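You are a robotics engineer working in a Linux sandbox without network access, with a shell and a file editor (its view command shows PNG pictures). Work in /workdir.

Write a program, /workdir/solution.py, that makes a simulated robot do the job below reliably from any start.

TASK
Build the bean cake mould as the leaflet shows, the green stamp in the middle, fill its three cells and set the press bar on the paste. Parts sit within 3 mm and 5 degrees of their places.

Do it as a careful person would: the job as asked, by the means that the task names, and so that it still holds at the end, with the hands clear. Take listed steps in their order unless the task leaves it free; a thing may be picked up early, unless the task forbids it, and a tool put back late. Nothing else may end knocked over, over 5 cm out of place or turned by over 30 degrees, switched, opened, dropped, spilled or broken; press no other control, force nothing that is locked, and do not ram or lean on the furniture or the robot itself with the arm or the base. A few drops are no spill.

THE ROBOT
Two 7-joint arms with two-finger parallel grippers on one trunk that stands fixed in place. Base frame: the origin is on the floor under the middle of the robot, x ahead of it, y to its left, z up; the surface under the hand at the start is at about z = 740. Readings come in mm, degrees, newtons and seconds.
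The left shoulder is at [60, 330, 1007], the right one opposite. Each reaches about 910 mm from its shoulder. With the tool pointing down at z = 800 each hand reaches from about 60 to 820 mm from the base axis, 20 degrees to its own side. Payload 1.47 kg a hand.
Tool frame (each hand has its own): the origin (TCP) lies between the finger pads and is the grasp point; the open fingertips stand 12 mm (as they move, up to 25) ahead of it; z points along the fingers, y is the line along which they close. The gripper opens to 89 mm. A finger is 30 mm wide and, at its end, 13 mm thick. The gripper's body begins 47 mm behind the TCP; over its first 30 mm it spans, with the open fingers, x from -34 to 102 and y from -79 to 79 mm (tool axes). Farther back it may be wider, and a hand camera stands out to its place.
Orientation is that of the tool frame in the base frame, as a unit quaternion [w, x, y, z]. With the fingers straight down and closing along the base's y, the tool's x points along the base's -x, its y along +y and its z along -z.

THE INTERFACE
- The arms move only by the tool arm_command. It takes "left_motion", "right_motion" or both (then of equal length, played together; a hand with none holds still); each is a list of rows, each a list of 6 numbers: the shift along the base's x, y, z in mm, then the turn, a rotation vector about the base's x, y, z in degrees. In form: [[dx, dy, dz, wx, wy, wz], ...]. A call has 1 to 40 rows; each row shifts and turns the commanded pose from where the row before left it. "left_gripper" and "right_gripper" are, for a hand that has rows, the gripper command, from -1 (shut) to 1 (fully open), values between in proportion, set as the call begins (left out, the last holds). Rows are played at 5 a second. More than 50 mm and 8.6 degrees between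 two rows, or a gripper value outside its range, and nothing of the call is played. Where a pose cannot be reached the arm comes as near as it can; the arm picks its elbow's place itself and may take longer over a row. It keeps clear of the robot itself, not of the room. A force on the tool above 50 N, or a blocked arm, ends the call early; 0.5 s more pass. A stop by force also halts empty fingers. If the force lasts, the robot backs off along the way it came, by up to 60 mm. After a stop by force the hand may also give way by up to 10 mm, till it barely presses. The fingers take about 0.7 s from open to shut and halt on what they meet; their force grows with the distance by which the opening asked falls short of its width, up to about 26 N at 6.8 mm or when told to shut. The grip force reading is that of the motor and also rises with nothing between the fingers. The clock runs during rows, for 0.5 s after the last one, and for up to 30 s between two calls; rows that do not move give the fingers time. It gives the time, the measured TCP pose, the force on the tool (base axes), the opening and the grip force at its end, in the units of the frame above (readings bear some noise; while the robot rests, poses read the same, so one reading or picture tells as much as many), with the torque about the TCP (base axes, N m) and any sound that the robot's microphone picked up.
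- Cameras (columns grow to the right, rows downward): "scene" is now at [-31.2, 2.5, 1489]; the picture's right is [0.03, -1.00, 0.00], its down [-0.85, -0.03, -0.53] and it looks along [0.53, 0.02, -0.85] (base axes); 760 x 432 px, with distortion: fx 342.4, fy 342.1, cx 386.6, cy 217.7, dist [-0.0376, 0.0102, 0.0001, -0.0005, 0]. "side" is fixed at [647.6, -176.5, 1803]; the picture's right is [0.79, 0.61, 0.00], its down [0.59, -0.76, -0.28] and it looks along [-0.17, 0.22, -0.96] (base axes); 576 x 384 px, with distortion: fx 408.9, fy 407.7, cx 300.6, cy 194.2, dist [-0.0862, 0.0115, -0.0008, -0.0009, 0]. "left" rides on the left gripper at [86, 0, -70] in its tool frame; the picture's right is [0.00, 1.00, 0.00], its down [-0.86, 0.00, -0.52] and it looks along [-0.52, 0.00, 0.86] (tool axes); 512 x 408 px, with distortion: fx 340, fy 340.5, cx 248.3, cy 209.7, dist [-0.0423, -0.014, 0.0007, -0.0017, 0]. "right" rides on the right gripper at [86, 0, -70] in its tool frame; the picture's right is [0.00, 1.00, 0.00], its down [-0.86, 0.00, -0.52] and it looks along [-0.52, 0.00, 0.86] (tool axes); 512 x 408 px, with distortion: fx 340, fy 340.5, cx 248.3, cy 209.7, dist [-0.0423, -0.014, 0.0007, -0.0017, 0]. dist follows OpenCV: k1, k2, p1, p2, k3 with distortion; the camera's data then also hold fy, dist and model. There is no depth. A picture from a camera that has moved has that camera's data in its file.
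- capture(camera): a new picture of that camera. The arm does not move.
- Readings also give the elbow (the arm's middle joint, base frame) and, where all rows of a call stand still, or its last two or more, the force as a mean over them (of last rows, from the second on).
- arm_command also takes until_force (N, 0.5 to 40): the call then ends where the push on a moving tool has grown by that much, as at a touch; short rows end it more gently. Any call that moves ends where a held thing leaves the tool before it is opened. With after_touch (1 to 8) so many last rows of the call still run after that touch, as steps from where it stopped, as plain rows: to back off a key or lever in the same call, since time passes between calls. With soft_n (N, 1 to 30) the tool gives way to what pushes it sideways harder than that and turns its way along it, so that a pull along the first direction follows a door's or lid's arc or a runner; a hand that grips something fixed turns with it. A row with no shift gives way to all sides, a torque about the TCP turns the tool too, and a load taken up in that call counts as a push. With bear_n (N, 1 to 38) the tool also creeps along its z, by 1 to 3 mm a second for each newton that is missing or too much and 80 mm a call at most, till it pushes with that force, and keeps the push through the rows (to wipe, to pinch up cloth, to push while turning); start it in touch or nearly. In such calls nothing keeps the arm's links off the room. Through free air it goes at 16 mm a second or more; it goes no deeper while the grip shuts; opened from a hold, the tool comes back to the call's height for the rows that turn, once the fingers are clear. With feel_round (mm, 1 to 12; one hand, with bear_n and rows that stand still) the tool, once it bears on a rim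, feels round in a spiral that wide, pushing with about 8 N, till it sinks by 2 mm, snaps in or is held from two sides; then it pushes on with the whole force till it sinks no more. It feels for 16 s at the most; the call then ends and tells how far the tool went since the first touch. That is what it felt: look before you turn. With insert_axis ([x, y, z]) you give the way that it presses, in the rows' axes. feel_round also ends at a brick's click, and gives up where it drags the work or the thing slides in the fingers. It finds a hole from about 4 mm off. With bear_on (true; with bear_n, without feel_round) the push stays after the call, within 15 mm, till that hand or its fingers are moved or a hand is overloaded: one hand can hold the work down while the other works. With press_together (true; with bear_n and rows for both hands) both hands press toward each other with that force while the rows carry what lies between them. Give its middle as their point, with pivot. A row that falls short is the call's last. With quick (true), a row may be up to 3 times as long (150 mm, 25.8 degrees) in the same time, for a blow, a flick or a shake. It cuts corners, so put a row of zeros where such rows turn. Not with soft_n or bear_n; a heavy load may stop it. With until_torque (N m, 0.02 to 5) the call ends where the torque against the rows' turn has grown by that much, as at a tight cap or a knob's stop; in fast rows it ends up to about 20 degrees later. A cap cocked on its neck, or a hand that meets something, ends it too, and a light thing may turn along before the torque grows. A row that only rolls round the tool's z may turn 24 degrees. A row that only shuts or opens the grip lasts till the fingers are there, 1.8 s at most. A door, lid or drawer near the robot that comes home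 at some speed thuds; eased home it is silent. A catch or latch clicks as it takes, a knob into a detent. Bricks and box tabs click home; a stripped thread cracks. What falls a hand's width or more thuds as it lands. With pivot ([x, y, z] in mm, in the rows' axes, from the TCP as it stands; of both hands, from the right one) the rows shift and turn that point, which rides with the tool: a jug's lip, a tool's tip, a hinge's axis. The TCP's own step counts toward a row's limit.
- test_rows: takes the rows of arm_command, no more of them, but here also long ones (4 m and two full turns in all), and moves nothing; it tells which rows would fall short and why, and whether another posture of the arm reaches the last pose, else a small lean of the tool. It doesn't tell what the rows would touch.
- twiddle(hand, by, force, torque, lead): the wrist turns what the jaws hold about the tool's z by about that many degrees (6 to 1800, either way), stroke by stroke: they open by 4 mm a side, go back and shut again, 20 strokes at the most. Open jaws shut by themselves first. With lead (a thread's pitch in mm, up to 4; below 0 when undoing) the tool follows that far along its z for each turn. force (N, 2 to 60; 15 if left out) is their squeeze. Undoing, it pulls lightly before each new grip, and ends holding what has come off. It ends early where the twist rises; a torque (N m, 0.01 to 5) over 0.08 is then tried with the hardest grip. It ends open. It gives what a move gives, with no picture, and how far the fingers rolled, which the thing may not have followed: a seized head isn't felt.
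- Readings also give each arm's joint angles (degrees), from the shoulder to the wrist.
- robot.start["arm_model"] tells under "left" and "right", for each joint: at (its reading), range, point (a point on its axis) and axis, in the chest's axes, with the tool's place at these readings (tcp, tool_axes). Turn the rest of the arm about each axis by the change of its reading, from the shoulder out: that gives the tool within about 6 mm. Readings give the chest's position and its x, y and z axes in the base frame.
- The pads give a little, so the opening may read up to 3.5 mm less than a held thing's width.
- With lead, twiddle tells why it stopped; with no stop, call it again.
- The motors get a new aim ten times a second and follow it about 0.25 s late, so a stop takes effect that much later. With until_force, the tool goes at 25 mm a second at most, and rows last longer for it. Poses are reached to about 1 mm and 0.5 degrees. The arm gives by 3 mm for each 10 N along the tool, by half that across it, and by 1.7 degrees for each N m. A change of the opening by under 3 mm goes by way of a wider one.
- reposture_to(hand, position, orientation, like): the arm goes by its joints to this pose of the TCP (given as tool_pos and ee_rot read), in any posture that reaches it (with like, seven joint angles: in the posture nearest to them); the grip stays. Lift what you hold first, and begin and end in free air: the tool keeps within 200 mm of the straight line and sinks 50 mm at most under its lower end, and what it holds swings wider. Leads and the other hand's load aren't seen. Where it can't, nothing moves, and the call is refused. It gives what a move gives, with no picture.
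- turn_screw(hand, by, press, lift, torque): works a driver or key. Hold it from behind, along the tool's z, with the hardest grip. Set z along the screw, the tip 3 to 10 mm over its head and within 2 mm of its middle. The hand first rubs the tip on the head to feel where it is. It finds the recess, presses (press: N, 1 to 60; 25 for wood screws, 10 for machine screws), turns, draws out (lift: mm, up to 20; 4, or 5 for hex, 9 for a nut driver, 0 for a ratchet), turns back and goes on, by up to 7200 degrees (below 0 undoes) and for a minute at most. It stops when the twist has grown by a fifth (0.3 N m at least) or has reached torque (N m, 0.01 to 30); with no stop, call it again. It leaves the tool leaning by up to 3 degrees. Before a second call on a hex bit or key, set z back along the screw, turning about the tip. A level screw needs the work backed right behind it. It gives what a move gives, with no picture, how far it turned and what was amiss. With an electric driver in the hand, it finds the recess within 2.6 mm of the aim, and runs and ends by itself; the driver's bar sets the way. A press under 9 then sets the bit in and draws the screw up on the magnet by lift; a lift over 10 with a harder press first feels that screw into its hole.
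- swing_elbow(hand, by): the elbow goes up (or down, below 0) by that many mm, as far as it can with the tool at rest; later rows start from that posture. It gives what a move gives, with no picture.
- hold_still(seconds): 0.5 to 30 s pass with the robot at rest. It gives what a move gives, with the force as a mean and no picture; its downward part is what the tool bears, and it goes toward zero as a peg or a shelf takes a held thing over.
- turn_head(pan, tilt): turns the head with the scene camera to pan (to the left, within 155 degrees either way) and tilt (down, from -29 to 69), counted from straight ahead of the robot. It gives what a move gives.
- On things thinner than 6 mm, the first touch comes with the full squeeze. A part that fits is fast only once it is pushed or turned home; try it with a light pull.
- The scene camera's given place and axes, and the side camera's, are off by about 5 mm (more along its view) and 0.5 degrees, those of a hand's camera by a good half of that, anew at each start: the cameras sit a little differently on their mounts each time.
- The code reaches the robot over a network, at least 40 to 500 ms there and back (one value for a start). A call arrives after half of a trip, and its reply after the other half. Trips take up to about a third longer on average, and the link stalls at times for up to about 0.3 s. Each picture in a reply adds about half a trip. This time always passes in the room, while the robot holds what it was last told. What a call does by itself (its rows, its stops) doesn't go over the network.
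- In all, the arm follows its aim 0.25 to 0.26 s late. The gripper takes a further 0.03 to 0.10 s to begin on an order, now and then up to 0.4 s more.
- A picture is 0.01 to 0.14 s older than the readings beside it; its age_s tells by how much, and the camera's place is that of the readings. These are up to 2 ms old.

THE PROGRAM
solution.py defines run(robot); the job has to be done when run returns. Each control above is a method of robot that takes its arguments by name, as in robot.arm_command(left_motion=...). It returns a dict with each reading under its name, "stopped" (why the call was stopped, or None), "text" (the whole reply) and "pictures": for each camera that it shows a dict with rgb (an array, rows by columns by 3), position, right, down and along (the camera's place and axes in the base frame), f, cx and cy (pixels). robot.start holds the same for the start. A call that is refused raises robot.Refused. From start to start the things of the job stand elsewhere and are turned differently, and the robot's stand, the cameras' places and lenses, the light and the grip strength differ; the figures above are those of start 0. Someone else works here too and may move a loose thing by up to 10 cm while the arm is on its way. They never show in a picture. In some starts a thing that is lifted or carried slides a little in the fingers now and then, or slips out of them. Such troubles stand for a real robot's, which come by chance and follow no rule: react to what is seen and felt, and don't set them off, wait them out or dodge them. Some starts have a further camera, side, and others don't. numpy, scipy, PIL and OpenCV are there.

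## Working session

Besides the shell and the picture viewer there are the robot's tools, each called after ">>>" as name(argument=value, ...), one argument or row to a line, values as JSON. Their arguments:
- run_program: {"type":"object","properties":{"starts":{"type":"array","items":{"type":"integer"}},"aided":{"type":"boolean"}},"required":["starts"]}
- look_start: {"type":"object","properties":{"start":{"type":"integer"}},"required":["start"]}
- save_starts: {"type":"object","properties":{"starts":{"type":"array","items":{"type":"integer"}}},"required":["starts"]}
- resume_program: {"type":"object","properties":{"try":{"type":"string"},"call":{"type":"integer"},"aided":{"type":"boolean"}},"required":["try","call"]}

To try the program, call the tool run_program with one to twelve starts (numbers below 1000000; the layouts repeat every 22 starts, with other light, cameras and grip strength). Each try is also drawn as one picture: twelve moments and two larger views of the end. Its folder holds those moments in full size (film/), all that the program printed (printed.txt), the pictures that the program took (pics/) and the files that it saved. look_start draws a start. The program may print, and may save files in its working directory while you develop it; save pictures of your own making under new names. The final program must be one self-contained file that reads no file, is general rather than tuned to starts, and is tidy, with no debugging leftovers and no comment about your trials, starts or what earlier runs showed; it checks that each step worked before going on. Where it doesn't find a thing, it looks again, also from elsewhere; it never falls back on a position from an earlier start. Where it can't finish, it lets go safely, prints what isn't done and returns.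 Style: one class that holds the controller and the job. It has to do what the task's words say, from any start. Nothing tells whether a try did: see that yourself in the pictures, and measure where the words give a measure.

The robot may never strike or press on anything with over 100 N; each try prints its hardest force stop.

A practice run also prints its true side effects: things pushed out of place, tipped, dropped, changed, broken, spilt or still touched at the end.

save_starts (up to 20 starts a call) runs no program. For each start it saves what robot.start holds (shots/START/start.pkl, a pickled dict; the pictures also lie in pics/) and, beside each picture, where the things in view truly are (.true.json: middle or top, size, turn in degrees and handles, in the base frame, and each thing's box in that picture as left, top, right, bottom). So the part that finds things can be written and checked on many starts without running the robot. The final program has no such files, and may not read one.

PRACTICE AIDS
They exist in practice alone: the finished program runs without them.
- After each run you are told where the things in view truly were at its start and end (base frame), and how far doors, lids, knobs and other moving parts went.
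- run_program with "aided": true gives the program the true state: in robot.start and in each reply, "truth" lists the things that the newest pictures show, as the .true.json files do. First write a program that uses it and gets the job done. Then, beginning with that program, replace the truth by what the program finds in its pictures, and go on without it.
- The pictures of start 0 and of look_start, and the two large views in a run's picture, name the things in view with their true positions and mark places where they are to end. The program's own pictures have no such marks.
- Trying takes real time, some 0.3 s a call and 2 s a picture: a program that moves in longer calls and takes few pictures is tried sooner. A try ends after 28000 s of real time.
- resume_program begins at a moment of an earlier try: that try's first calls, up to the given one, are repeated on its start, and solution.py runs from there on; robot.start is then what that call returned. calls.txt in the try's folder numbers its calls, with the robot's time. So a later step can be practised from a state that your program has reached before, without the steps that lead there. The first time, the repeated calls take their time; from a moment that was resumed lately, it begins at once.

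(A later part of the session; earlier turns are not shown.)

```bash
cd /workdir && ls runs/030_start1022 runs/030_start1022/film && sed -n 1,110p runs/030_start1022/log.txt | cut -c1-220
```

```text
runs/030_start1022:
brief.txt
calls.txt
film
film.png
log.txt
pics
printed.txt
solution.py
views.pkl

runs/030_start1022/film:
00_0s.png
01_52s.png
02_130s.png
03_215s.png
04_352s.png
05_569s.png
06_827s.png
07_1076s.png
08_1326s.png
09_1667s.png
10_2052s.png
11_2345s.png
survey #55 v14 board 622.0 -22.5 739.9 0.0 0.0 84.4 missing [] leaflet 837 12 740 0 0 -4
TAKE green stamp right #55 v14 t=94 at 532 -237 740 74 cost 3.2 tilt 0 cant 0 cam -106 tool tilt 0
  refind True 0.0 0.4 -0.0 -0.0 sup 1.00
  refind True -0.4 -0.0 -0.1 -0.0 sup 1.00
  refind True -0.3 -0.2 -0.1 0.4 sup 1.00
  took True #64 v17 open 46.4 held -0.4 0.0 0.1 0.0 0.0 0.0
  meas #68 v18 off 0.4 1.0 38.6 0.2 -0.1 -0.1 | held -1.0 0.4 0.4 -0.0 -0.1 0.0 sup 0.99x2 | board -0.1 0.0 -0.0 -0.0 1.00 | land 0.5 0.5 0.3 0.1 F -0 -0 -0
  meas #70 v19 off 0.0 -1.0 19.8 0.2 -0.4 -0.2 | held -0.6 0.5 0.3 -0.1 -0.5 0.1 sup 0.99x2 | board 0.1 0.2 0.1 0.0 0.99 | land 0.1 -0.5 0.1 0.1 F 0 0 0
  meas #72 v20 off -0.0 0.0 8.7 0.2 -0.1 -0.2 | held -0.5 0.5 0.3 -0.1 -0.5 0.1 sup 0.99x2 | board 0.1 -0.1 -0.1 0.0 1.00 | land 0.2 -0.6 -0.6 0.2 F -1 1 0
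  meas #75 v21 off 0.4 0.2 -0.2 0.2 0.3 -0.0 | held -0.9 0.5 0.3 -0.1 -0.1 -0.0 sup 0.99x2 | board -0.1 0.1 -0.2 0.0 0.96 | land 0.5 -0.0 -2.5 0.1 F -0 -1 4
  SEATED #78 v22 0.3 0.0 sup 0.87
TAKE red stamp right #78 v22 t=148 at 512 -411 740 2 cost 3.0 tilt 0 cant 0 cam -88 tool tilt 0
  refind True 0.0 -0.4 -0.0 -0.3 sup 0.98
  refind True -0.2 -0.1 -0.1 0.2 sup 1.00
  refind True 0.2 0.1 -0.1 0.1 sup 1.00
  took True #87 v25 open 46.8 held 0.8 0.0 0.0 0.0 0.0 0.0
  meas #91 v26 off -0.4 -1.8 39.0 0.1 -0.0 -0.2 | held 1.0 0.4 0.3 -0.0 -0.1 0.1 sup 0.99x2 | board 0.2 0.1 -0.1 0.0 1.00 | land 1.5 0.1 -0.2 0.1 F 0 0 -0
  meas #93 v27 off -0.7 -0.3 20.0 0.2 -0.0 -0.6 | held 1.3 0.3 0.1 -0.1 -0.1 0.6 sup 0.99x2 | board -0.1 0.1 0.1 -0.0 1.00 | land 1.7 0.7 0.1 0.2 F -0 1 0
  meas #95 v28 off -0.6 -0.0 8.0 0.1 0.0 -0.2 | held 1.3 0.3 0.2 -0.1 -0.1 0.7 sup 0.99x2 | board 0.0 -0.0 -0.1 -0.0 1.00 | land 1.2 0.8 0.1 0.1 F -2 1 0
  meas #98 v29 off -0.1 0.3 -0.1 0.1 -0.1 -0.1 | held 1.2 0.3 0.2 -0.1 -0.0 0.5 sup 0.99x2 | board 0.0 -0.2 -0.0 -0.0 1.00 | land 1.2 0.5 -3.0 0.2 F -0 -1 3
  SEATED #101 v30 0.2 0.1 sup 0.88
TAKE black stamp right #101 v30 t=188 at 528 -325 740 70 cost 3.9 tilt 0 cant 0 cam 70 tool tilt 0
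  refind True 0.1 -0.9 -0.1 -0.0 sup 1.00
  refind True 0.1 -0.1 -0.1 -0.0 sup 1.00
  refind True -0.1 0.0 -0.1 0.0 sup 1.00
  took True #110 v33 open 46.8 held 0.3 0.0 0.0 0.0 0.0 0.0
  meas #114 v34 off -0.7 1.4 77.2 0.4 0.0 0.1 | held -0.1 0.5 0.6 0.0 -0.1 -0.1 sup 0.98x2 | board 0.2 -1.1 -0.0 -0.0 0.96 | land -0.1 -0.6 0.2 -0.0 F 0 -0 -0
  meas #116 v35 off -0.2 1.5 20.0 0.4 -0.2 0.1 | held -0.3 0.5 0.7 0.1 0.1 -0.1 sup 0.99x2 | board -0.2 -0.3 0.0 -0.0 1.00 | land -0.3 -1.3 -0.2 -0.1 F 1 -0 -1
  meas #118 v36 off -0.0 0.6 8.1 0.0 -0.2 0.2 | held -0.3 0.5 0.6 0.1 0.1 -0.1 sup 0.99x2 | board 0.0 0.0 0.2 0.0 0.99 | land -0.5 -1.4 -0.2 -0.2 F -0 1 -0
  meas #121 v37 off -0.3 -0.5 2.3 0.1 -0.4 0.0 | held -0.6 0.5 0.8 0.1 0.2 0.0 sup 0.99x2 | board 0.1 0.0 -0.1 -0.0 0.99 | land -0.5 -0.4 -0.3 -0.1 F -0 -1 -0
  #122 arm_command: the right tool went since the first touch: [-2.8, -2.1, 0.1] | stopped in row 5 (right hand): it sank and bears again, or is held from two sides; the commanded pose is now the measured one
  meas #124 v38 off -1.0 0.4 -0.7 -0.4 -0.6 0.0 | held -0.5 0.5 0.7 0.1 0.1 0.0 sup 0.99x2 | board -1.4 1.6 -0.1 -0.5 1.00 | land 0.1 -0.2 -0.1 0.0 F -1 -0 1
  SEATED #127 v39 -0.6 0.5 sup 0.93
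  inspect #137 v42 0 3 sup 0.98 0.3 0.2 -0.0 -0.0 -0.0 -0.2
  inspect #137 v42 1 3 sup 0.86 -0.0 0.3 0.0 0.0 -0.0 -0.1
  inspect #137 v42 2 3 sup 0.91 -0.5 0.6 -0.0 0.0 -0.0 -0.0
TAKE rail left #137 v42 t=252 at 509 57 740 90 cost 0.7 tilt 0 cant 0 cam 90 tool tilt 0
  refind True 0.5 -0.1 -0.0 0.0 sup 1.00
  refind True 0.4 -0.2 -0.0 -0.0 sup 0.97
  refind True 0.2 -0.0 -0.0 0.0 sup 1.00
  took True #147 v45 open 12.0 held 0.3 0.0 0.5 0.0 0.0 0.0
  meas #151 v46 off -1.1 0.7 96.2 0.1 0.1 0.1 | held -2.3 0.3 -0.3 0.0 -0.1 -0.0 sup 0.98x2 | board 0.0 -0.9 0.4 0.2 1.00 | land 1.9 0.2 1.4 -0.3 F 1 0 0
  meas #153 v47 off 1.4 0.9 18.9 0.1 0.2 0.2 | held -2.4 0.4 -0.2 0.0 -0.2 -0.1 sup 0.99x2 | board 0.1 -0.4 -0.1 -0.0 0.99 | land 1.6 -0.1 1.0 -0.1 F 0 0 -0
  meas #155 v48 off 2.1 0.1 7.2 0.1 0.1 0.1 | held -2.2 0.3 -0.4 0.1 -0.0 -0.0 sup 0.96x2 | board 0.1 -0.1 -0.1 0.0 1.00 | land 2.1 0.0 1.2 -0.2 F 0 0 -0
  meas #158 v49 off 2.5 -0.1 1.9 -0.0 -1.3 0.1 | held -2.5 0.2 -0.3 0.1 0.8 0.0 sup 0.95x2 | board -0.2 0.1 0.0 0.0 1.00 | land 1.4 -0.1 1.5 -0.2 F -0 1 1
  #159 arm_command: the left tool went since the first touch: [0.1, -1.8, -2.6] | stopped in row 5 (left hand): it sank and bears again, or is held from two sides; the commanded pose is now the measured one
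  meas #161 v50 off -0.3 -0.1 -0.4 1.3 -0.1 -0.0 | held -2.1 0.2 -0.7 0.1 0.0 0.0 sup 0.96x2 | board 0.4 0.4 -0.0 0.0 1.00 | land 1.9 0.4 1.6 0.1 F -1 0 -0
  SEATED #164 v51 -0.1 -0.1 sup 0.98
TAKE rail left #164 v51 t=320 at 570 282 740 76 cost 4.6 tilt 0 cant 0 cam 76 tool tilt 0
  refind True 1.0 -0.4 -0.0 -0.1 sup 1.00
  refind True 0.1 -0.2 -0.0 0.1 sup 0.98
  refind True 0.1 0.4 -0.0 0.0 sup 0.93
  took True #173 v54 open 12.2 held 0.1 0.0 0.0 0.0 0.0 0.0
  meas #177 v55 off -0.6 0.2 96.9 0.2 0.0 0.0 | held -2.4 0.3 -0.8 -0.0 0.0 -0.1 sup 0.95x2 | board -0.3 0.4 -0.2 -0.0 0.97 | land 1.7 -0.7 1.1 0.1 F -0 0 0
  meas #179 v56 off 1.9 -0.0 18.4 0.4 -0.1 0.0 | held -2.3 0.3 -0.9 0.0 0.1 -0.1 sup 0.96x2 | board 0.2 -0.3 0.1 0.1 0.92 | land 1.5 -0.6 1.6 -0.1 F 0 -0 -1
  meas #181 v57 off 1.9 -0.3 6.9 -0.1 -0.1 -0.0 | held -2.3 0.3 -0.9 0.0 0.1 -0.1 sup 0.96x2 | board -0.0 -0.2 -0.2 0.0 0.98 | land 1.7 -0.1 1.3 0.0 F -1 0 -1
  meas #184 v58 off 2.1 -0.9 2.4 -0.0 -1.3 -0.1 | held -2.9 0.3 -0.5 0.0 1.0 -0.0 sup 1.00x2 | board -0.1 0.0 -0.1 0.0 0.98 | land 1.3 0.0 1.3 -0.0 F -0 -0 0
  meas #187 v59 off 6.7 0.4 2.3 -0.8 -1.4 -0.0 | held -3.2 0.3 -0.3 0.0 1.6 -0.7 sup 0.96x2 | board -0.5 2.4 0.2 -0.4 0.96 | land 1.6 0.5 1.5 0.0 F 7 -1 3
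  meas #189 v60 off 2.1 0.7 3.5 0.7 -0.6 -0.0 | held -3.6 0.2 -0.1 0.0 1.9 -0.7 sup 0.99x2 | board 0.2 0.9 -0.2 -0.3 0.97 | land 2.1 -1.7 4.4 0.3 F 3 0 1
  meas #192 v61 off 2.4 -0.0 2.1 0.5 -1.6 -0.4 | held -3.9 0.3 -0.0 -0.0 3.0 -0.3 sup 0.94x2 | board -0.3 -0.3 -0.1 0.1 0.97 | land 1.1 -0.9 1.6 -0.0 F 1 -1 0
  #193 arm_command: the left tool went since the first touch: [-3.6, -1.5, -2.5] | stopped in row 5 (left hand): it sank and bears again, or is held from two sides; the commanded pose is now the measured one
  meas #195 v62 off -0.7 0.4 -0.2 -1.1 -0.1 -0.1 | held -3.9 0.3 -0.2 -0.0 2.8 -0.1 sup 0.99x2 | board -0.4 1.7 0.1 -0.4 0.97 | land 1.9 0.3 1.6 -0.0 F -0 -1 -0
  SEATED #198 v63 -0.3 0.2 sup 1.00
  inspect #210 v66 3 3 sup 0.94 -0.3 -0.3 -0.1 -0.0 -0.0 -0.0
  inspect #210 v66 4 3 sup 0.93 -0.5 0.4 -0.1 0.0 -0.0 -0.0
TAKE slat left #210 v66 t=422 at 659 347 740 115 cost 34.5 tilt 24 cant 0 cam 115 tool tilt 24
  refind True 0.8 -0.7 -0.0 0.2 sup 1.00
  refind True -0.5 -0.0 -0.0 -0.1 sup 1.00
  refind True -0.3 -0.3 -0.0 -0.0 sup 0.99
  took True #220 v69 open 10.1 held -0.8 0.0 0.0 -0.0 -0.0 -0.0
  meas #224 v70 off -1.2 -1.0 91.8 0.1 0.4 -0.1 | held -2.2 0.3 -0.0 -0.0 -0.3 0.1 sup 0.98x2 | board -0.0 -0.9 0.5 0.1 0.87 | land 1.3 0.9 0.5 -0.1 F 1 0 -0
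  meas #226 v71 off 1.4 0.0 44.3 0.1 0.1 -0.1 | held -2.0 0.3 0.2 -0.0 -0.1 0.1 sup 0.98x2 | board -0.2 0.0 -0.2 0.0 0.96 | land 0.2 1.4 0.9 0.1 F -0 -1 -0
  meas #228 v72 off 2.1 0.6 32.3 0.1 0.1 -0.1 | held -2.1 0.2 0.2 -0.0 -0.2 0.1 sup 0.98x2 | board 0.1 -0.1 0.2 -0.0 0.95 | land 0.7 0.5 0.8 0.1 F 0 0 -1
  meas #231 v73 off 3.9 0.2 13.2 0.2 -0.2 -0.2 | held -2.3 0.2 0.5 -0.0 0.1 0.2 sup 0.98x2 | board -0.2 -0.1 -0.0 0.0 0.95 | land 2.0 1.2 1.5 0.2 F -0 -0 1
  #232 arm_command: the left tool went since the first touch: [5.8, -0.3, -1.0] | stopped in row 5 (left hand): it sank and bears again, or is held from two sides; the commanded pose is now the measured one
  meas #234 v74 off 8.4 1.8 13.0 0.7 1.7 3.2 | held -1.6 0.2 -0.5 -0.0 -1.2 0.2 sup 0.98x2 | board -0.0 -0.2 -0.1 0.1 0.65 | land 2.2 0.1 1.2 -0.0 F -0 1 1
  meas #236 v75 off 3.8 0.8 32.8 -0.2 0.2 0.2 | held -1.8 0.3 -0.1 -0.0 -1.2 0.1 sup 0.98x2 | board 0.1 0.2 -0.0 -0.0 0.63 | land 2.3 -0.1 0.8 -0.1 F -0 0 0
  meas #239 v76 off 3.5 -0.0 13.8 -0.2 0.7 0.2 | held -1.4 0.2 -0.5 -0.0 -1.7 0.1 sup 0.98x2 | board -0.0 0.0 -0.2 -0.0 0.71 | land 2.8 0.2 1.9 -0.2 F 0 -1 0
  meas #242 v77 off 0.8 -0.9 11.3 -0.5 0.2 -1.1 | held -2.0 0.3 1.0 0.0 -1.2 -0.2 sup 0.98x2 | board 0.1 0.4 0.4 -0.1 0.62 | land 1.7 -0.3 1.2 -0.0 F -1 -2 3
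  meas #244 v78 off 0.8 1.8 30.6 0.4 0.9 -0.2 | held -1.6 0.3 0.6 0.0 -1.9 -0.2 sup 0.98x2 | board -0.1 -0.4 -0.7 0.2 0.65 | land -0.3 -1.5 3.6 0.2 F 0 0 -0
  meas #247 v79 off 2.8 0.8 12.1 0.4 -0.2 -0.0 | held -2.0 0.3 1.0 0.0 -1.3 -0.3 sup 0.98x2 | board 0.1 0.2 0.4 -0.1 0.70 | land 1.6 -1.7 1.3 0.4 F -0 -1 0
  meas #250 v80 off -2.2 -1.6 11.6 0.8 0.8 -0.9 | held -1.0 0.4 -0.6 -0.0 -2.6 0.1 sup 0.98x2 | board -0.2 -0.2 -0.0 -0.0 0.67 | land 2.0 -0.3 1.7 -0.1 F -2 0 5
  meas #252 v81 off 2.1 -1.0 30.7 -0.3 1.4 0.2 | held -0.4 0.4 -0.9 -0.0 -3.6 0.1 sup 0.98x2 | board 0.0 0.0 -0.3 0.0 0.67 | land 0.6 -0.2 3.4 -0.3 F -0 0 0
  meas #255 v82 off 3.0 -0.6 11.6 -0.2 -0.5 0.1 | held -1.0 0.3 -0.7 -0.0 -2.6 0.1 sup 0.98x2 | board 0.0 0.1 0.1 0.0 0.64 | land 2.1 -0.1 1.6 -0.2 F -1 -0 0
  meas #258 v83 off 2.5 3.3 11.1 -0.5 -0.2 -0.1 | held -1.0 0.3 -0.5 -0.0 -2.8 0.0 sup 0.98x2 | board 0.0 -0.1 -0.1 0.0 0.67 | land 1.9 0.2 1.6 0.0 F 0 0 2
  SETBACK it does not go in #258 v83 last 627 68 38 board 93 -0
  inhand #262 v84 -1.8 0.3 -0.4 -0.0 -1.5 0.1 sup 0.98
  recheck True 1.4 0.0 -0.1 -0.1 sup 0.99
  FOUND #276 v87 658 348 15 yaw 115 tilt 0 true 657 348 15 yaw 115 tilt 0
TAKE slat left #276 v87 t=628 at 497 373 740 97 cost 35.6 tilt 24 cant 0 cam 97 tool tilt 24
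  refind True 0.3 -0.9 -0.0 -0.0 sup 0.72
  refind True 0.2 0.4 -0.0 -0.1 sup 1.00
  refind True -0.1 -0.2 -0.0 0.1 sup 0.99
  took True #284 v90 open 10.2 held -0.1 0.0 0.6 -0.0 -0.0 -0.0
  meas #288 v91 off -0.4 1.4 89.9 -0.4 0.3 0.3 | held -1.7 0.3 1.8 0.0 -0.2 -0.2 sup 0.98x2 | board 0.3 -0.1 0.0 0.0 0.62 | land 1.0 -1.7 1.8 -0.3 F -0 -1 -0
  meas #290 v92 off 2.7 0.7 44.0 0.1 1.1 -0.1 | held -1.4 0.3 1.5 0.0 -0.9 -0.2 sup 0.98x2 | board -0.4 0.1 0.1 -0.0 0.58 | land 1.8 -2.0 1.9 0.2 F 1 1 -0
  meas #292 v93 off 2.0 -0.7 32.0 0.2 0.3 -0.0 | held -1.3 0.3 1.7 0.0 -1.2 -0.2 sup 0.98x2 | board -0.0 -0.1 -0.1 -0.0 0.59 | land 1.4 -1.0 1.6 0.1 F 1 -1 -1
  meas #295 v94 off 2.4 -0.3 11.3 0.2 0.7 0.0 | held -0.8 0.4 -0.1 0.0 -1.4 -0.2 sup 0.98x2 | board -0.0 0.2 0.3 -0.0 0.64 | land 2.2 -0.9 1.4 0.1 F 0 0 0
  meas #298 v95 off 0.0 0.2 9.8 -0.4 0.6 -0.1 | held -1.1 0.2 1.0 0.0 -1.8 -0.1 sup 0.98x2 | board -0.0 0.2 -0.2 -0.0 0.60 | land 1.6 0.2 1.4 -0.0 F 1 -1 5
  meas #300 v96 off 1.5 -0.2 28.8 0.2 -0.5 -0.2 | held -1.5 0.2 1.5 0.0 -1.1 0.0 sup 0.98x2 | board 0.0 -0.2 0.1 0.1 0.55 | land -0.6 -0.6 3.6 0.1 F 0 0 0
  meas #303 v97 off 2.2 -0.6 9.5 0.1 -0.2 -0.2 | held -1.6 0.2 1.3 0.0 -0.8 -0.0 sup 0.98x2 | board 0.0 -0.0 0.0 -0.0 0.62 | land 1.0 -0.2 0.8 0.3 F 1 0 0
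  meas #306 v98 off -0.8 -0.3 9.4 0.2 -0.5 -0.1 | held -1.8 0.2 1.3 -0.0 -0.4 0.1 sup 0.98x2 | board 0.0 -0.2 -0.2 -0.0 0.55 | land 1.9 0.1 1.5 0.0 F 1 -1 5
  meas #308 v99 off 1.7 -0.3 30.1 0.1 0.1 -0.3 | held -2.1 0.2 1.7 -0.0 0.0 0.2 sup 0.98x2 | board -0.2 0.1 -0.1 0.1 0.58 | land -0.3 -0.1 2.7 0.2 F -0 0 -0
  meas #311 v100 off 2.3 -0.3 10.1 -0.0 -0.2 0.4 | held -2.0 0.2 1.1 -0.0 0.0 0.1 sup 0.98x2 | board 0.2 0.0 0.1 -0.1 0.60 | land 0.9 -0.4 1.0 -0.3 F 0 1 0
  meas #314 v101 off -1.9 -6.8 9.2 -0.2 -0.3 0.6 | held -1.9 0.2 1.3 0.0 0.3 -0.1 sup 0.98x2 | board -0.1 0.4 0.3 0.0 0.66 | land 2.0 0.3 1.4 0.1 F 1 -1 4
  meas #316 v102 off 1.0 -0.2 28.4 0.1 0.7 0.0 | held -1.9 0.2 1.9 0.0 -0.0 -0.1 sup 0.98x2 | board 0.3 -0.2 0.1 0.1 0.57 | land -1.0 -0.5 3.8 -0.1 F -1 0 1
  meas #319 v103 off 2.6 0.4 8.8 -0.0 -0.7 0.3 | held -2.2 0.2 1.6 0.0 0.8 -0.1 sup 0.98x2 | board -0.2 -0.2 -0.1 -0.1 0.61 | land 1.0 -0.2 1.1 -0.1 F 0 0 -0
  meas #322 v104 off -1.3 -0.8 9.7 0.4 -0.2 -0.1 | held -1.8 0.2 0.6 -0.0 0.4 0.1 sup 0.98x2 | board 0.1 0.4 0.1 -0.0 0.60 | land 1.7 -0.0 1.1 -0.0 F 1 -1 5
  SETBACK it does not go in #322 v104 last 623 64 37 board 89 3
  inhand #326 v105 -2.6 0.2 0.9 -0.0 2.0 0.1 sup 0.98
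```

```bash
cd /workdir && cat src/z_dev.py; cat show.py; cat dev.py
```

```text
# ---- development hooks (not part of the final program)
import pickle, time, traceback
np.set_printoptions(precision=1, suppress=True, linewidth=220)
LOG = open('log.txt', 'w')
BRIEF = open('brief.txt', 'w')
def log(*a):
    print(*a, file=LOG, flush=True)
def brief(*a, end='\n'):
    print(*a, file=BRIEF, flush=True, end=end)
def r(x, n=1):
    return ' '.join(f'{v:.{n}f}' for v in np.ravel(x))
CALLS = [0]
DROP, DROP_ROWS, DROP_TILT, DROP_RISE, SEED = {}, (4, 26), False, 0, 0
TRUTH = {}
class Spy:
    def __init__(self, robot):
        self._r = robot; self.start = robot.start; self.Refused = robot.Refused
    def __getattr__(self, name):
        f = getattr(self._r, name)
        def g(**k):
            CALLS[0] += 1
            try:
                out = f(**k)
            except self.Refused as e:
                log(f'  #{CALLS[0]} {name} REFUSED', str(e)[:150]); raise
            if name == 'test_rows':
                if 'short' in out['text']: log(f'  #{CALLS[0]} test_rows', out['text'][:200])
            elif name != 'capture':
                t = out['text']
                if out.get('stopped') and 'as much as was asked' not in t or 'out of reach' in t or 'sound' in t.lower() or 'heard' in t:
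                    log(f'  #{CALLS[0]} {name}:', ' | '.join(l for l in t.split('\n') if not l.startswith(('left_', 'right_', 'chest', 'head', 'time', 'left joints allow', 'right joints allow')))[:330])
            if out.get('truth') is not None: TRUTH['last'] = out['truth']
            return out
        return g
_fit = fit_edges
FITS = []
def fit_edges(views, shape, guess, *a, **k):
    out = _fit(views, shape, guess, *a, **k)
    FITS.append((shape, out[1]))
    return out
class Dev(MouldBuilder):
    nview = 0
    def look(self, camera):
        v = super().look(camera)
        c = copy(v); c.maps = None; c.rgb = cv2.imencode('.png', v.rgb.astype(np.uint8))[1]; c.white = self.white[camera]
        c.camera = camera; c.call = CALLS[0]; c.board = self.board; c.built = dict(self.built); c.loose = [(p.kind, p.pose) for p in self.loose]
        c.leaflet = self.leaflet; c.truth = TRUTH.get('last'); c.caller = traceback.extract_stack()[-2].name
        j = getattr(self, 'job', None)
        j = self.holder or j
        c.job = j and dict(kind=j.part.kind, held=j.held.copy(), seat=j.seat, pose=j.part.pose, sink=j.sink, hold=j.grip.hold, take=j.grip.take)
        if c.caller == 'measure_held' and traceback.extract_stack()[-4].name == 'measure': c.caller = 'measure'
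        if c.caller == 'grasp': c.caller = 'take'
        c.aim = self.aim.get(camera); c.opening = self.opening(camera) if camera in SIDE else 0
        with open('views.pkl', 'ab') as f: pickle.dump(c, f)
        self.nview += 1; self.lastview = v; self.lastview_caller = c.caller
        return v
    def tag(self): return f'#{CALLS[0]} v{self.nview - 1}'
    def survey(self):
        super().survey()
        log('survey', self.tag(), 'board', r(twist_of(self.board)), 'missing', [k for k in GRIPS if self.missing(k)], 'leaflet', self.leaflet is not None and r(twist_of(self.leaflet), 0))
    def search(self, kind):
        for _ in super().search(kind):
            log(' SEARCH', self.tag(), kind, [r(twist_of(p.pose), 0) for p in self.loose if p.kind == kind]); yield
    def plan_rescue(self, part, seat):
        t = time.process_time(); job = super().plan_rescue(part, seat)
        log(' RESCUE', 'none' if job is None else 'handover' if job.helper else 'putdown', f'{time.process_time() - t:.0f}s')
        return job
    def drag(self, job):
        self.job = job; t = job.part.pose @ job.grip.take
        log(f'DRAG {job.part.kind} {self.tag()} at', r(middle_of(job.part), 0), 'by', r(job.drag[:2], 0), 'lean', r(180 - tilt_of(t), 0))
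        super().drag(job)
    def take(self, job):
        self.job = job; g = job.grip
        t = job.part.pose @ g.take
        log(f'TAKE {job.part.kind} {job.hand} {self.tag()} t={self.state["time_s"]:.0f} at', r(twist_of(job.part.pose)[[0, 1, 2, 5]], 0), 'cost', r(job.cost), 'tilt', r(180 - tilt_of(g.hold), 0), 'cant', g.cant, 'cam', r(yaw_of(t), 0), 'tool tilt', r(180 - tilt_of(t), 0))
        super().take(job)
        log('  took True', self.tag(), 'open', self.opening(job.hand), 'held', r(twist_of(job.held @ g.hold)))
        self.countdown = None
        n = len(self.built)
        if n not in self.dropped and self.rng.random() < DROP.get(job.part.kind.split()[-1], 0):
            self.countdown = int(self.rng.integers(*DROP_ROWS))
        self.dropped.add(n)
    countdown = None
    def play(self, hand, path, opening=None, **guards):
        if self.countdown is None or not self.holder or opening is not None: return super().play(hand, path, opening, **guards)
        if self.countdown >= len(path) and not guards:
            self.countdown -= len(path); return super().play(hand, path, opening, **guards)
        n, self.countdown = self.countdown, None
        if not guards: super().play(hand, path[:n])
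        if DROP_TILT:
            for k in range(8):
                t = shift(z=DROP_RISE) @ self.aim[hand] @ (spin(y=self.rng.uniform(40, 100) * self.rng.choice([-1, 1])) if self.holder.grip.width > 20 else spin(x=self.rng.uniform(15, 40) * self.rng.choice([-1, 1])))
                if self.posture(hand, t) is not None and self.clearance(hand_shape(60), t) > 10:
                    self.nudge(hand, z=DROP_RISE); self.move(hand, t); break
        w = self.holder.grip.width
        log('  DROP', r((self.tool(hand) @ self.holder.held)[2, 3] - 740, 0))
        self.set_opening(hand, w + 25); self.set_opening(hand, w - 9)
        return False
    def hand_over(self, job):
        super().hand_over(job); self.job = job
        log('  HANDED', self.tag(), job.hand, 'open', self.opening(job.hand), 'held', r(twist_of(job.held @ job.grip.hold)))
    def measure_held(self, job):
        FITS.clear(); v = super().measure_held(job)
        if traceback.extract_stack()[-2].name != 'measure': log('  inhand', self.tag(), r(twist_of(job.held @ job.grip.hold)), f'sup {max(f[1] for f in FITS):.2f}')
        return v
    def refind(self, part, views, span):
        before = part.pose; FITS.clear()
        ok = super().refind(part, views, span)
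        log('  refind' if len(views) == 1 else '  recheck', ok, r(twist_of(inv(before) @ part.pose)[[0, 1, 2, 5]]), 'sup', r(max([f[1] for f in FITS], default=0), 2))
        return ok
    def measure(self, job):
        FITS.clear(); b = self.board
        try: super().measure(job)
        finally:
          if FITS:
            sh = SHAPES[job.part.kind]
            log('  meas', self.tag(), 'off', r(twist_of(inv(self.board @ job.seat) @ self.lastview.tool @ job.held)), '| held', r(twist_of(job.held @ job.grip.hold)),
                f'sup {max(f[1] for f in FITS if f[0] is sh):.2f}x{sum(f[0] is sh for f in FITS)}', '| board', r(twist_of(inv(b) @ self.board)[[0, 1, 2, 5]]), f'{FITS[-1][1]:.2f}',
                '| land', r(twist_of(inv(self.aim[job.hand]) @ self.lastview.tool)[[0, 1, 2, 5]]), 'F', r(self.state[job.hand + '_wrist_force'], 0))
    def centre(self, job):
        n = CALLS[0]; super().centre(job); log('  centred', CALLS[0] - n, r(self.seat_error(job)))
    def accept(self, index):
        was = index in self.built
        ok = super().accept(index)
        seat = SEATS[index]
        if ok and not was: log('  SEATED', self.tag(), r((inv(seat.places[0]) @ self.built[index])[:2, 3]), 'sup', r(max([f[1] for f in FITS[-1:]], default=0), 2)); self.lastview_caller = ''
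        elif not ok and self.lastview_caller == 'check_seat' and self.job.seat is not None: log('  NOT SEATED', self.tag(), r(twist_of(inv(self.board @ self.job.seat) @ self.job.part.pose)))
        return ok
    def inspect(self, index, views):
        at = self.built[index]; seat = SEATS[index]; self.record(index, None)
        w, s = fit_near(views, SHAPES[seat.kind], self.board @ at, self.solids(), 4, 6, np.maximum(RESTING, LEANING.get(seat.kind, 0))); self.record(index, at)
        super().inspect(index, views)
        place = min(seat.places, key=lambda p: norm(turn_of(inv(p) @ at)))
        log('  inspect' if index in self.built else '  UNSEATED', self.tag(), index, len(views), f'sup {s:.2f}', r(twist_of(inv(self.board @ place) @ w)))
    def recover(self, job):
        import sys
        h = self.holder; self.countdown = None
        last = self.tool(h.hand) @ h.held if h else job.part.pose
        log(f'  SETBACK {sys.exc_info()[1]}', self.tag(), 'last', r(last[:3, 3] - (0, 0, 740), 0), 'board', r((inv(self.board) @ last)[:2, 3], 0))
        super().recover(job)
        self.found(job, last)
    def work(self, job):
        self.before = list(self.loose)
        super().work(job)
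        if job.seat is None: self.found(job, job.part.pose)
    def found(self, job, last):
        mine = [q for q in self.loose if q is job.part or (q.kind == job.part.kind and not any(q is o for o in self.before))]
        p = mine[0].pose if mine else None; T = ''
        if TRUTH.get('last'):
            key = {'green': 'ring', 'red': 'flower', 'black': 'lattice', 'press': 'press'}.get(job.part.kind.split()[0], job.part.kind)
            c = [t for t in TRUTH['last'] if key in t['name'] and 'tray' not in t['name'] and not any(norm(mapped(q.pose, SHAPES[q.kind].middle) - t['centre']) < 12 for q in self.loose if not any(q is m for m in mine))
                 and not any(norm(mapped(self.board @ w, SHAPES[SEATS[i].kind].middle) - t['centre']) < 6 for i, w in self.built.items() if SEATS[i].kind == job.part.kind)]
            if c:
                t = min(c, key=lambda t: norm(np.array(t['centre'])[:2] - last[:2, 3])); T = f"true {r(np.array(t['centre']) - (0, 0, 740), 0)} yaw {t['yaw']:.0f} tilt {t['tilt']}"
        log('  FOUND', self.tag(), 'none' if p is None else f"{r(mapped(p, SHAPES[job.part.kind].middle) - (0, 0, 740), 0)} yaw {yaw_of(p):.0f} tilt {tilt_of(p):.0f}", T)
    def run(self):
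        self.rng = np.random.default_rng(int(abs(sum(self.state['left_tool_pos'] + self.state['right_tool_pos']) * 10)) + SEED); self.dropped = set()
        try:
            super().run()
        except Exception:
            log('CRASH', traceback.format_exc()[-700:]); raise
        v = self.look('scene')
        if len(self.built) < len(SEATS): log('UNFINISHED')
print = lambda *a, _p=print, **k: _p(*a, **k) if k or 'again' not in str(a[0]) else None
def run(robot):
    Dev(Spy(robot)).run()
# show.py RUN scale cols idx...   (overlay: held part at the job's estimate, mould)
from dev import *
V=views_of(sys.argv[1]); sc=float(sys.argv[2]); ims=[]
for a in sys.argv[4:]:
    raw=a.endswith('r'); v=opened(V[int(a.rstrip('r'))]); items=[]
    if not raw:
        if v.job and v.caller=='measure':
            w=v.tool@v.job['held']; items=[(v.job['kind'],w),(mould_of(v),v.board,[(w,SHAPES[v.job['kind']].boxes,1)])]
        else: items=[(k,p) for k,p in v.loose]+[(mould_of(v),v.board)]
    ims.append(draw(v,items,sc))
mont('pics/m.png',ims,int(sys.argv[3]))
import pickle,glob,sys,time,numpy as np,cv2
np.set_printoptions(precision=2,suppress=True,linewidth=200)
exec(''.join(open('/workdir/src/'+f).read() for f in ('a_geom.py','b_vision.py','path.py')),globals())
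from mont import mont
import load
NAMES={'paste tray':'tray','mould board':'board','mould rail':'rail','cross slat':'slat','flower stamp':'red stamp','ring stamp':'green stamp','lattice stamp':'black stamp','bean paste block':'paste','press bar':'press bar'}
LEAFLET_BOXES=LEAFLET.boxes
def remap(v,white=None):
    v.rgb=v.rgb.astype(np.float32)
    w=white_of(v.rgb)
    if w is None: w=white
    d=(v.given[2,3]-TABLE_Z-15)/max(0.5,-v.given[2,2])
    v.maps=colour_maps(v.rgb,w,v.focal[0]/max(d,100)); v.white=w
    return v
def survey(s):
    d=glob.glob(f'/workdir/runs/00[678]_start{s}')[0]
    views,T,b=pickle.load(open(d+'/views.pkl','rb'))
    views={k:remap(v,np.full(3,180.)) for k,v in views.items() if v is not None}
    TT={}
    for t in T+load.truth(s): TT[t['name'],tuple(np.round(t['centre'],0))]=t
    return views,list(TT.values()),b
def tpose(t):
    c=np.array(t['centre'],float); c[2]-=t['size'][2]/2
    return pose(c,(0,0,t['yaw']))
def draw(v,items,scale=1,crop=None):
    im=cv2.resize(np.clip(v.rgb,0,255).astype(np.uint8)[:,:,::-1],None,fx=scale,fy=scale,interpolation=cv2.INTER_CUBIC)
    allp=[]
    for shape,w,*rest in items:
        if isinstance(shape,str): shape=SHAPES[shape]
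        p,*_=visible_edges(v,shape,w,v.hand+(rest[0] if rest else []))
        if not len(p): continue
        px=(project(v,mapped(inv(v.pose)@w,p))[0]+0.5)*scale-0.5
        allp.append(px)
        for q in px: cv2.circle(im,tuple(np.round(q).astype(int)),0 if scale<3 else 1,(0,255,0) if shape.colour!='green' else (0,0,255),-1)
    if crop and allp:
        p=allp[0]; lo=np.maximum(p.min(0)-crop,0).astype(int); hi=(p.max(0)+crop).astype(int)
        im=im[lo[1]:hi[1],lo[0]:hi[0]]
    return im[::-1,::-1].copy()
def views_of(run):
    out=[]
    with open(glob.glob(f'/workdir/runs/{run}')[0]+'/views.pkl','rb') as f:
        while True:
            try: out.append(pickle.load(f))
            except EOFError: return out
def opened(v):
    if v.rgb.ndim!=3:
        v.rgb=cv2.imdecode(v.rgb,1); remap(v,v.white)
    return v
def mould_of(v):
    return joined_shape(SHAPES['board'],[(SHAPES[SEATS[i].kind],w) for i,w in v.built.items()])
def refit(make,p0,groups,free=None,iters=4,prior=None):
    """groups: list of [views(or (view,solids) pairs), pose, spread]; Gauss-Newton on shape parameters and poses."""
    p=np.array(p0,float); n=len(p)
    for it in range(iters):
        sh=make(*p); H=np.zeros((n,n)); g=np.zeros(n); ss=[]
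        alt=[make(*(p+0.02*np.eye(n)[i])) for i in range(n)]
        for G in groups:
            vs,w,spread,solids=G
            w,sup=fit_edges(vs,sh,w,w,spread,solids,reaches=(1.5,0.8,0.5)); G[1]=w
            A=[];B=[];y=[];W=[]
            for v in vs:
                rows=edge_equations(v,sh,w,w,list(solids),0.8)
                if not len(rows): continue
                pts=visible_edges(v,sh,w,v.hand+list(solids))[0]
                D=[]
                for a in alt:
                    q=visible_edges(v,a,w,v.hand+list(solids))[0]
                    d=q[None]-pts[:,None]; j=norm(d,axis=2).argmin(1); d=d[np.arange(len(pts)),j]
                    d[norm(d,axis=1)>0.1]=0
                    D.append((rows[:,:3]*d).sum(1)/0.02)
                A.append(rows[:,:6]);B.append(np.array(D).T);y.append(rows[:,6]);W.append(rows[:,7]*np.clip((rows[:,8]-3)/20,0,1)/(1+(rows[:,6]/0.6)**2))
            A,B,y,W=map(np.concatenate,(A,B,y,W))
            AA=A.T*W@A+np.diag(0.25/np.square(spread)); AB=A.T*W@B
            H+=B.T*W@B-AB.T@np.linalg.solve(AA,AB); g+=B.T*W@y-AB.T@np.linalg.solve(AA,A.T*W@y)
            ss.append((sup,np.sqrt(np.average(y**2,weights=W))))
        p=p+np.linalg.solve(H+0.5*np.eye(n),g)
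    return p,np.sqrt(np.diag(inv(H+1e-6*np.eye(n))))*0.3,np.array(ss)
```

```bash
cd /workdir && cat src/a_geom.py
```

```text
"""Builds the bean cake mould: stamps, rails, cross slats, paste blocks, press bar.

Each part is found by fitting a model of its edges to the hand cameras' pictures. A held part and
the board are measured in one picture, the part is lowered under a force guard, and its seat is
checked before the next part is taken. Lengths are in mm, angles in degrees, poses are 4 x 4.
"""
from contextlib import suppress
from copy import copy
from functools import lru_cache
from itertools import chain, islice, product
from types import SimpleNamespace

import cv2
import numpy as np
from numpy.linalg import inv, norm
from scipy.optimize import least_squares
from scipy.spatial.transform import Rotation

TABLE_Z = 740.0
BOARD_TOP = 25.1
POST_X, POST_TOP = 122.0, 112.0
FULL_OPENING = 89.0
SIDE = {"left": 1, "right": -1}


# ---------------------------------------------------------------- poses and boxes

def pose(position=(0, 0, 0), turn=(0, 0, 0)):
    matrix = np.eye(4)
    matrix[:3, :3] = Rotation.from_rotvec(turn, degrees=True).as_matrix()
    matrix[:3, 3] = position
    return matrix


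def shift(x=0.0, y=0.0, z=0.0):
    return pose((x, y, z))


def spin(x=0.0, y=0.0, z=0.0):
    return pose(turn=(x, y, z))


def turn_of(matrix):
    return Rotation.from_matrix(matrix[:3, :3]).as_rotvec(degrees=True)


def twist_of(matrix):
    return np.r_[matrix[:3, 3], turn_of(matrix)]


def yaw_of(matrix):
    return np.degrees(np.arctan2(matrix[1, 0], matrix[0, 0]))


def tilt_of(matrix):
    return np.degrees(np.arccos(np.clip(matrix[2, 2], -1, 1)))


def mapped(matrix, points):
    return np.asarray(points) @ matrix[:3, :3].T + matrix[:3, 3]


def unit(vectors):
    return vectors / np.maximum(norm(vectors, axis=-1, keepdims=True), 1e-9)


def tool_pose(position, heading=0.0, lean=0.0):
    """Fingers down, the camera looking towards the heading, the tips leaning that way."""
    return pose(position) @ spin(z=heading) @ spin(y=180 - lean)


def box(x, y, z):
    """Low and high corner; a single number stands for a span of that much to either side."""
    return np.array([(-s, s) if np.isscalar(s) else sorted(s) for s in (x, y, z)], float).T


def corners(boxes):
    return np.array([corner for one in boxes for corner in product(*one.T)])


def box_distance(boxes, points):
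    """The least distance of the points from the boxes, below zero inside."""
    beyond = np.maximum(boxes[:, 0] - points[:, None], points[:, None] - boxes[:, 1])
    return np.min(norm(np.maximum(beyond, 0), axis=2) + np.minimum(beyond.max(2), 0), initial=np.inf)


def hidden(boxes, points, eye, margin):
    """For each point, whether one of the boxes, grown by the margin, stands between it and the eye."""
    ray = np.where(np.abs(eye - points) < 1e-9, 1e-9, eye - points)[:, None]
    low = (boxes[:, 0] - margin - points[:, None]) / ray
    high = (boxes[:, 1] + margin - points[:, None]) / ray
    enter, leave = np.minimum(low, high).max(2), np.maximum(low, high).min(2)
    return ((leave > enter) & (leave > 0) & (enter < 1)).any(1)


# ---------------------------------------------------------------- shapes

def rectangle(half_x, half_y, x=0.0, y=0.0):
    return np.array([(-half_x, -half_y), (half_x, -half_y), (half_x, half_y), (-half_x, half_y)]) + (x, y)


def circle(radius, x):
    angles = np.radians(np.arange(0, 360, 15))
    return np.c_[x + radius * np.cos(angles), radius * np.sin(angles)]


def prism(outline, low, high, radius=0.0, rims=(0, 1), sides=True, step=3.0):
    """Samples on the edges of an outline (anticlockwise; clockwise for a hole) drawn out along z.

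    A sample is a row of five vectors: point, tangent, both faces' normals, and the edge's radius.
    """
    def spaced(length):
        count = max(1, int((length - 2 * radius) / step))
        return radius + (length - 2 * radius) * (np.arange(count) + 0.8) / (count + 0.6)

    points = np.c_[outline, np.zeros(len(outline))]
    spans = np.roll(points, -1, 0) - points
    up = np.array([0.0, 0.0, 1.0])
    normals = np.cross(unit(spans), up)
    rows = []
    for point, span, normal, before in zip(points, spans, normals, np.roll(normals, 1, 0)):
        for rim, along in product(rims, spaced(norm(span))):
            place = point + along * unit(span) + (low, high)[rim] * up
            rows.append([place, unit(span), normal, (2 * rim - 1) * up, [radius] * 3])
        if sides and np.cross(before, normal)[2] > 0:
            rounding = [radius if abs(before @ normal) < 0.1 else 0.0] * 3
            rows += [[point + (low + z) * up, up, before, normal, rounding] for z in spaced(high - low)]
    return np.array(rows)


def box_edges(one, radius=0.0, step=3.0):
    outline = rectangle(*(one[1, :2] - one[0, :2]) / 2, *one[:, :2].mean(0))
    return prism(outline, *one[:, 2], radius, step=step)


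def make_shape(colour, hull, boxes, edges):
    """The hull serves the coarse search, the edges the fine fit, the boxes hiding and clearance."""
    edges = np.concatenate(edges)
    step = np.clip(np.ptp(hull, axis=0).max() / 10, 7, 20)
    return SimpleNamespace(colour=colour, hull=hull, boxes=np.array(boxes), edges=edges,
                           outline=box_edges(hull, step=step), middle=hull.mean(0),
                           points=np.r_[edges[::2, 0], corners(boxes)])


def notched_shape(colour, length, thickness, height, notches, width, from_top):
    depth, chamfer = 15.3, 1.5
    outline = [(-length / 2, 0), (length / 2, 0), (length / 2, height)]
    for x in sorted(notches, reverse=True):
        side = [(width / 2 + chamfer, height), (width / 2, height - chamfer), (width / 2, height - depth)]
        outline += [(x + u, z) for u, z in side] + [(x - u, z) for u, z in side[::-1]]
    outline.append((-length / 2, height))
    ends = [-length / 2] + [x + s * width / 2 for x in sorted(notches) for s in (-1, 1)] + [length / 2]
    back, teeth = (0, height - depth), (height - depth, height)
    if not from_top:
        outline = [(x, height - z) for x, z in outline[::-1]]
        back, teeth = (depth, height), (0, depth)
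    boxes = [box(length / 2, thickness / 2, back)]
    boxes += [box(span, thickness / 2, teeth) for span in zip(ends[::2], ends[1::2])]
    edges = prism(outline, -thickness / 2, thickness / 2, 0.6, step=2.0)[:, :, [0, 2, 1]]
    return make_shape(colour, box(length / 2, thickness / 2, (0, height)), boxes, [edges])


def board_shape():
    slab = box(144.8, 74.8, (1, BOARD_TOP))
    hollows = [rectangle(18.75, 18.75, x=x) for x in (-60, 0, 60)]
    hollows += [rectangle(108.75, 6.75, y=y) for y in (-31, 31)]
    edges = [box_edges(slab, step=4.0)]
    edges += [prism(hollow[::-1], 0, BOARD_TOP, rims=(1,), sides=False, step=4.0) for hollow in hollows]
    edges += [prism(circle(5, x), BOARD_TOP + 3, 100, rims=(), step=4.0) for x in (-POST_X, POST_X)]
    posts = [box((x - 4.5, x + 4.5), 4.5, (BOARD_TOP, POST_TOP)) for x in (-POST_X, POST_X)]
    return make_shape("wood", slab, [slab] + posts, edges)


def stamp_shape(colour):
    plate = box(23.5, 23.5, (5, 14))
    edges = [box_edges(plate, 0.8, step=2.0), prism(rectangle(18, 18), 0, 5, rims=(0,), sides=False)]
    if colour == "black":
        diamond = 5.6 * np.array([(1, 0), (0, 1), (-1, 0), (0, -1)])
        places = product((-13.6, 0, 13.6), repeat=2)
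        edges += [prism(diamond + place, 14, 14.9, rims=(1,), sides=False) for place in places]
    return make_shape(colour, plate, [plate, box(18, 18, (0, 5))], edges)


def paste_shape():
    block = box(20.9, 20.9, (0, 33.8))
    return make_shape("yellow", block, [block], [box_edges(block, 2.8, step=2.0)])


def bar_shape():
    beam, handle = box(108, 22, (12, 26)), box(40, 11, (16, 50))
    pads = [box((x - 22, x + 22), 22, (0, 12)) for x in (-60, 0, 60)]
    edges = [box_edges(beam, 2.0), box_edges(handle, 5.0)] + [box_edges(pad, 0.5) for pad in pads]
    edges += [prism(circle(18, x), 12, 26) for x in (-POST_X, POST_X)]
    edges += [prism(circle(7.4, x)[::-1], 12, 26, rims=(1,), sides=False) for x in (-POST_X, POST_X)]
    eyes = [box((x - 15, x + 15), 15, (12, 26)) for x in (-POST_X, POST_X)]
    return make_shape("wood", box(138, 21, (10, 26)), [beam, handle] + pads + eyes, edges)


def tray_shape():
    """Only the rim counts: it can stop a finger."""
    rims = [box(120, (s * 38.5, s * 42.5), (0, 9)) for s in (-1, 1)]
    rims += [box((s * 116, s * 120), 42.5, (0, 9)) for s in (-1, 1)]
    edges = prism(rectangle(120, 42.5), 0, 8, rims=(1,), sides=False)
    return make_shape("tray", box(118, 40.5, (4, 8)), rims, [edges[(np.abs(edges[:, 0, :2]) < (108, 30)).any(1)]])


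def joined_shape(base, parts):
    """One shape of a base and the parts (shape, pose) that sit squarely on it."""
    boxes, edges = list(base.boxes), [base.edges]
    for shape, where in parts:
        moved = [mapped(where, corners([one])) for one in shape.boxes]
        boxes += [np.sort(points, 0).reshape(2, 4, 3).mean(1) for points in moved]
        turned = shape.edges[:, :4] @ where[:3, :3].T
        turned[:, 0] += where[:3, 3]
        edges.append(np.concatenate([turned, shape.edges[:, 4:]], 1))
    return make_shape(base.colour, base.hull, boxes, edges)


def solid_shape(boxes, step):
    hull = np.array([boxes[:, 0].min(0), boxes[:, 1].max(0)])
    return make_shape(None, hull, boxes, [box_edges(one, step=step) for one in boxes])


def gap_between(shape, where, other, other_where):
    """The least distance between two shapes, below zero where they overlap; 40 at most."""
    gap = 40.0
    for first, second, relative in ((shape, other, inv(where) @ other_where), (other, shape, inv(other_where) @ where)):
        points = mapped(relative, second.points)
        near = ((points > first.boxes[:, 0].min(0) - gap) & (points < first.boxes[:, 1].max(0) + gap)).all(1)
        gap = min(gap, box_distance(first.boxes, points[near]))
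    return gap


def height_map(things, middle, margin=0, half=600):
    """A function that gives the height of the table, or of the things on it, within a margin of points."""
    grid, origin = np.full((2 * half, 2 * half), TABLE_Z, np.float32), middle[:2] - half
    blocks = [mapped(where, corners([one])) for shape, where in things for one in shape.boxes]
    for block in sorted(blocks, key=lambda points: points[:, 2].max()):
        cv2.fillConvexPoly(grid, cv2.convexHull((block[:, :2] - origin).astype(np.int32)), block[:, 2].max())
    grid = cv2.dilate(grid, cv2.getStructuringElement(cv2.MORPH_ELLIPSE, (2 * margin + 1,) * 2))

    def heights(points):
        cells = np.clip(points[..., :2] - origin, 0, 2 * half - 1).astype(np.int32)
        return grid[cells[..., 1], cells[..., 0]]
    return heights


RESTS = [spin(), spin(x=90), spin(x=-90), spin(x=180), spin(y=90), spin(y=-90)]
SHAPES = {
    "board": board_shape(),
    "press bar": bar_shape(),
    "rail": notched_shape("tan wood", 216, 12, 35, (-90, -30, 30, 90), 11.2, from_top=True),
    "slat": notched_shape("pale wood", 110, 10, 30, (-31, 31), 13.2, from_top=False),
    "paste": paste_shape(),
    "tray": tray_shape(),
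    "green stamp": stamp_shape("green"),
    "red stamp": stamp_shape("red"),
    "black stamp": stamp_shape("black"),
}
LEAFLET_SLOPE = 26.8
LEAFLET = solid_shape(np.array([box((z * np.tan(np.radians(LEAFLET_SLOPE)) - 3, 200), 214, (z, z + 10 + 20 * (z >= 30)))
                                for z in (0, 10, 20, *range(30, 265, 30))]), 20.0)


def tip_reach(opening):
    """How far the fingertips stand ahead of the TCP: they ride on a parallelogram of 55 mm links."""
    return np.sqrt(55 ** 2 - (opening / 2 - 9) ** 2) - 30


def finger_boxes(opening):
    tip, inner = tip_reach(opening), opening / 2
    layers = [(15, 0, 7, 0, 44), (9, 7, 14, 3, 44), (16, 2, 19, 37, 75), (14, 19, 32, 48, 75)]
    return np.array([box(half, (s * (inner + near), s * (inner + far)), (tip - front, tip - back))
                     for half, near, far, front, back in layers for s in (-1, 1)])


@lru_cache
def hand_shape(opening):
    body = [box(30, 50, (-85, -46)), box((-56, 40), 52, (-160, -85)), box(9, 79, (-90, -44)),
            box((70, 104), 16, (-100, -59)), box((40, 90), 8, (-135, -80)), box(48, 48, (-290, -160))]
    return solid_shape(np.r_[finger_boxes(opening), body], 6.0)
```

>>> save_starts(
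  starts=[1022,1018,1019,1016],
)

```text
shots/1022: start.pkl, pics/000_scene.true.json, pics/000_right.true.json, pics/000_left.true.json, pics/000_side.true.json
shots/1018: start.pkl, pics/000_scene.true.json, pics/000_right.true.json, pics/000_left.true.json, pics/000_side.true.json
shots/1019: start.pkl, pics/000_scene.true.json, pics/000_right.true.json, pics/000_left.true.json, pics/000_side.true.json
shots/1016: start.pkl, pics/000_scene.true.json, pics/000_right.true.json, pics/000_left.true.json, pics/000_side.true.json
```

```bash
cd /workdir && python3 show.py 030_start1022 1.2 3 72 73 74r 75r 87r 269r
```

```text
(no output)
```

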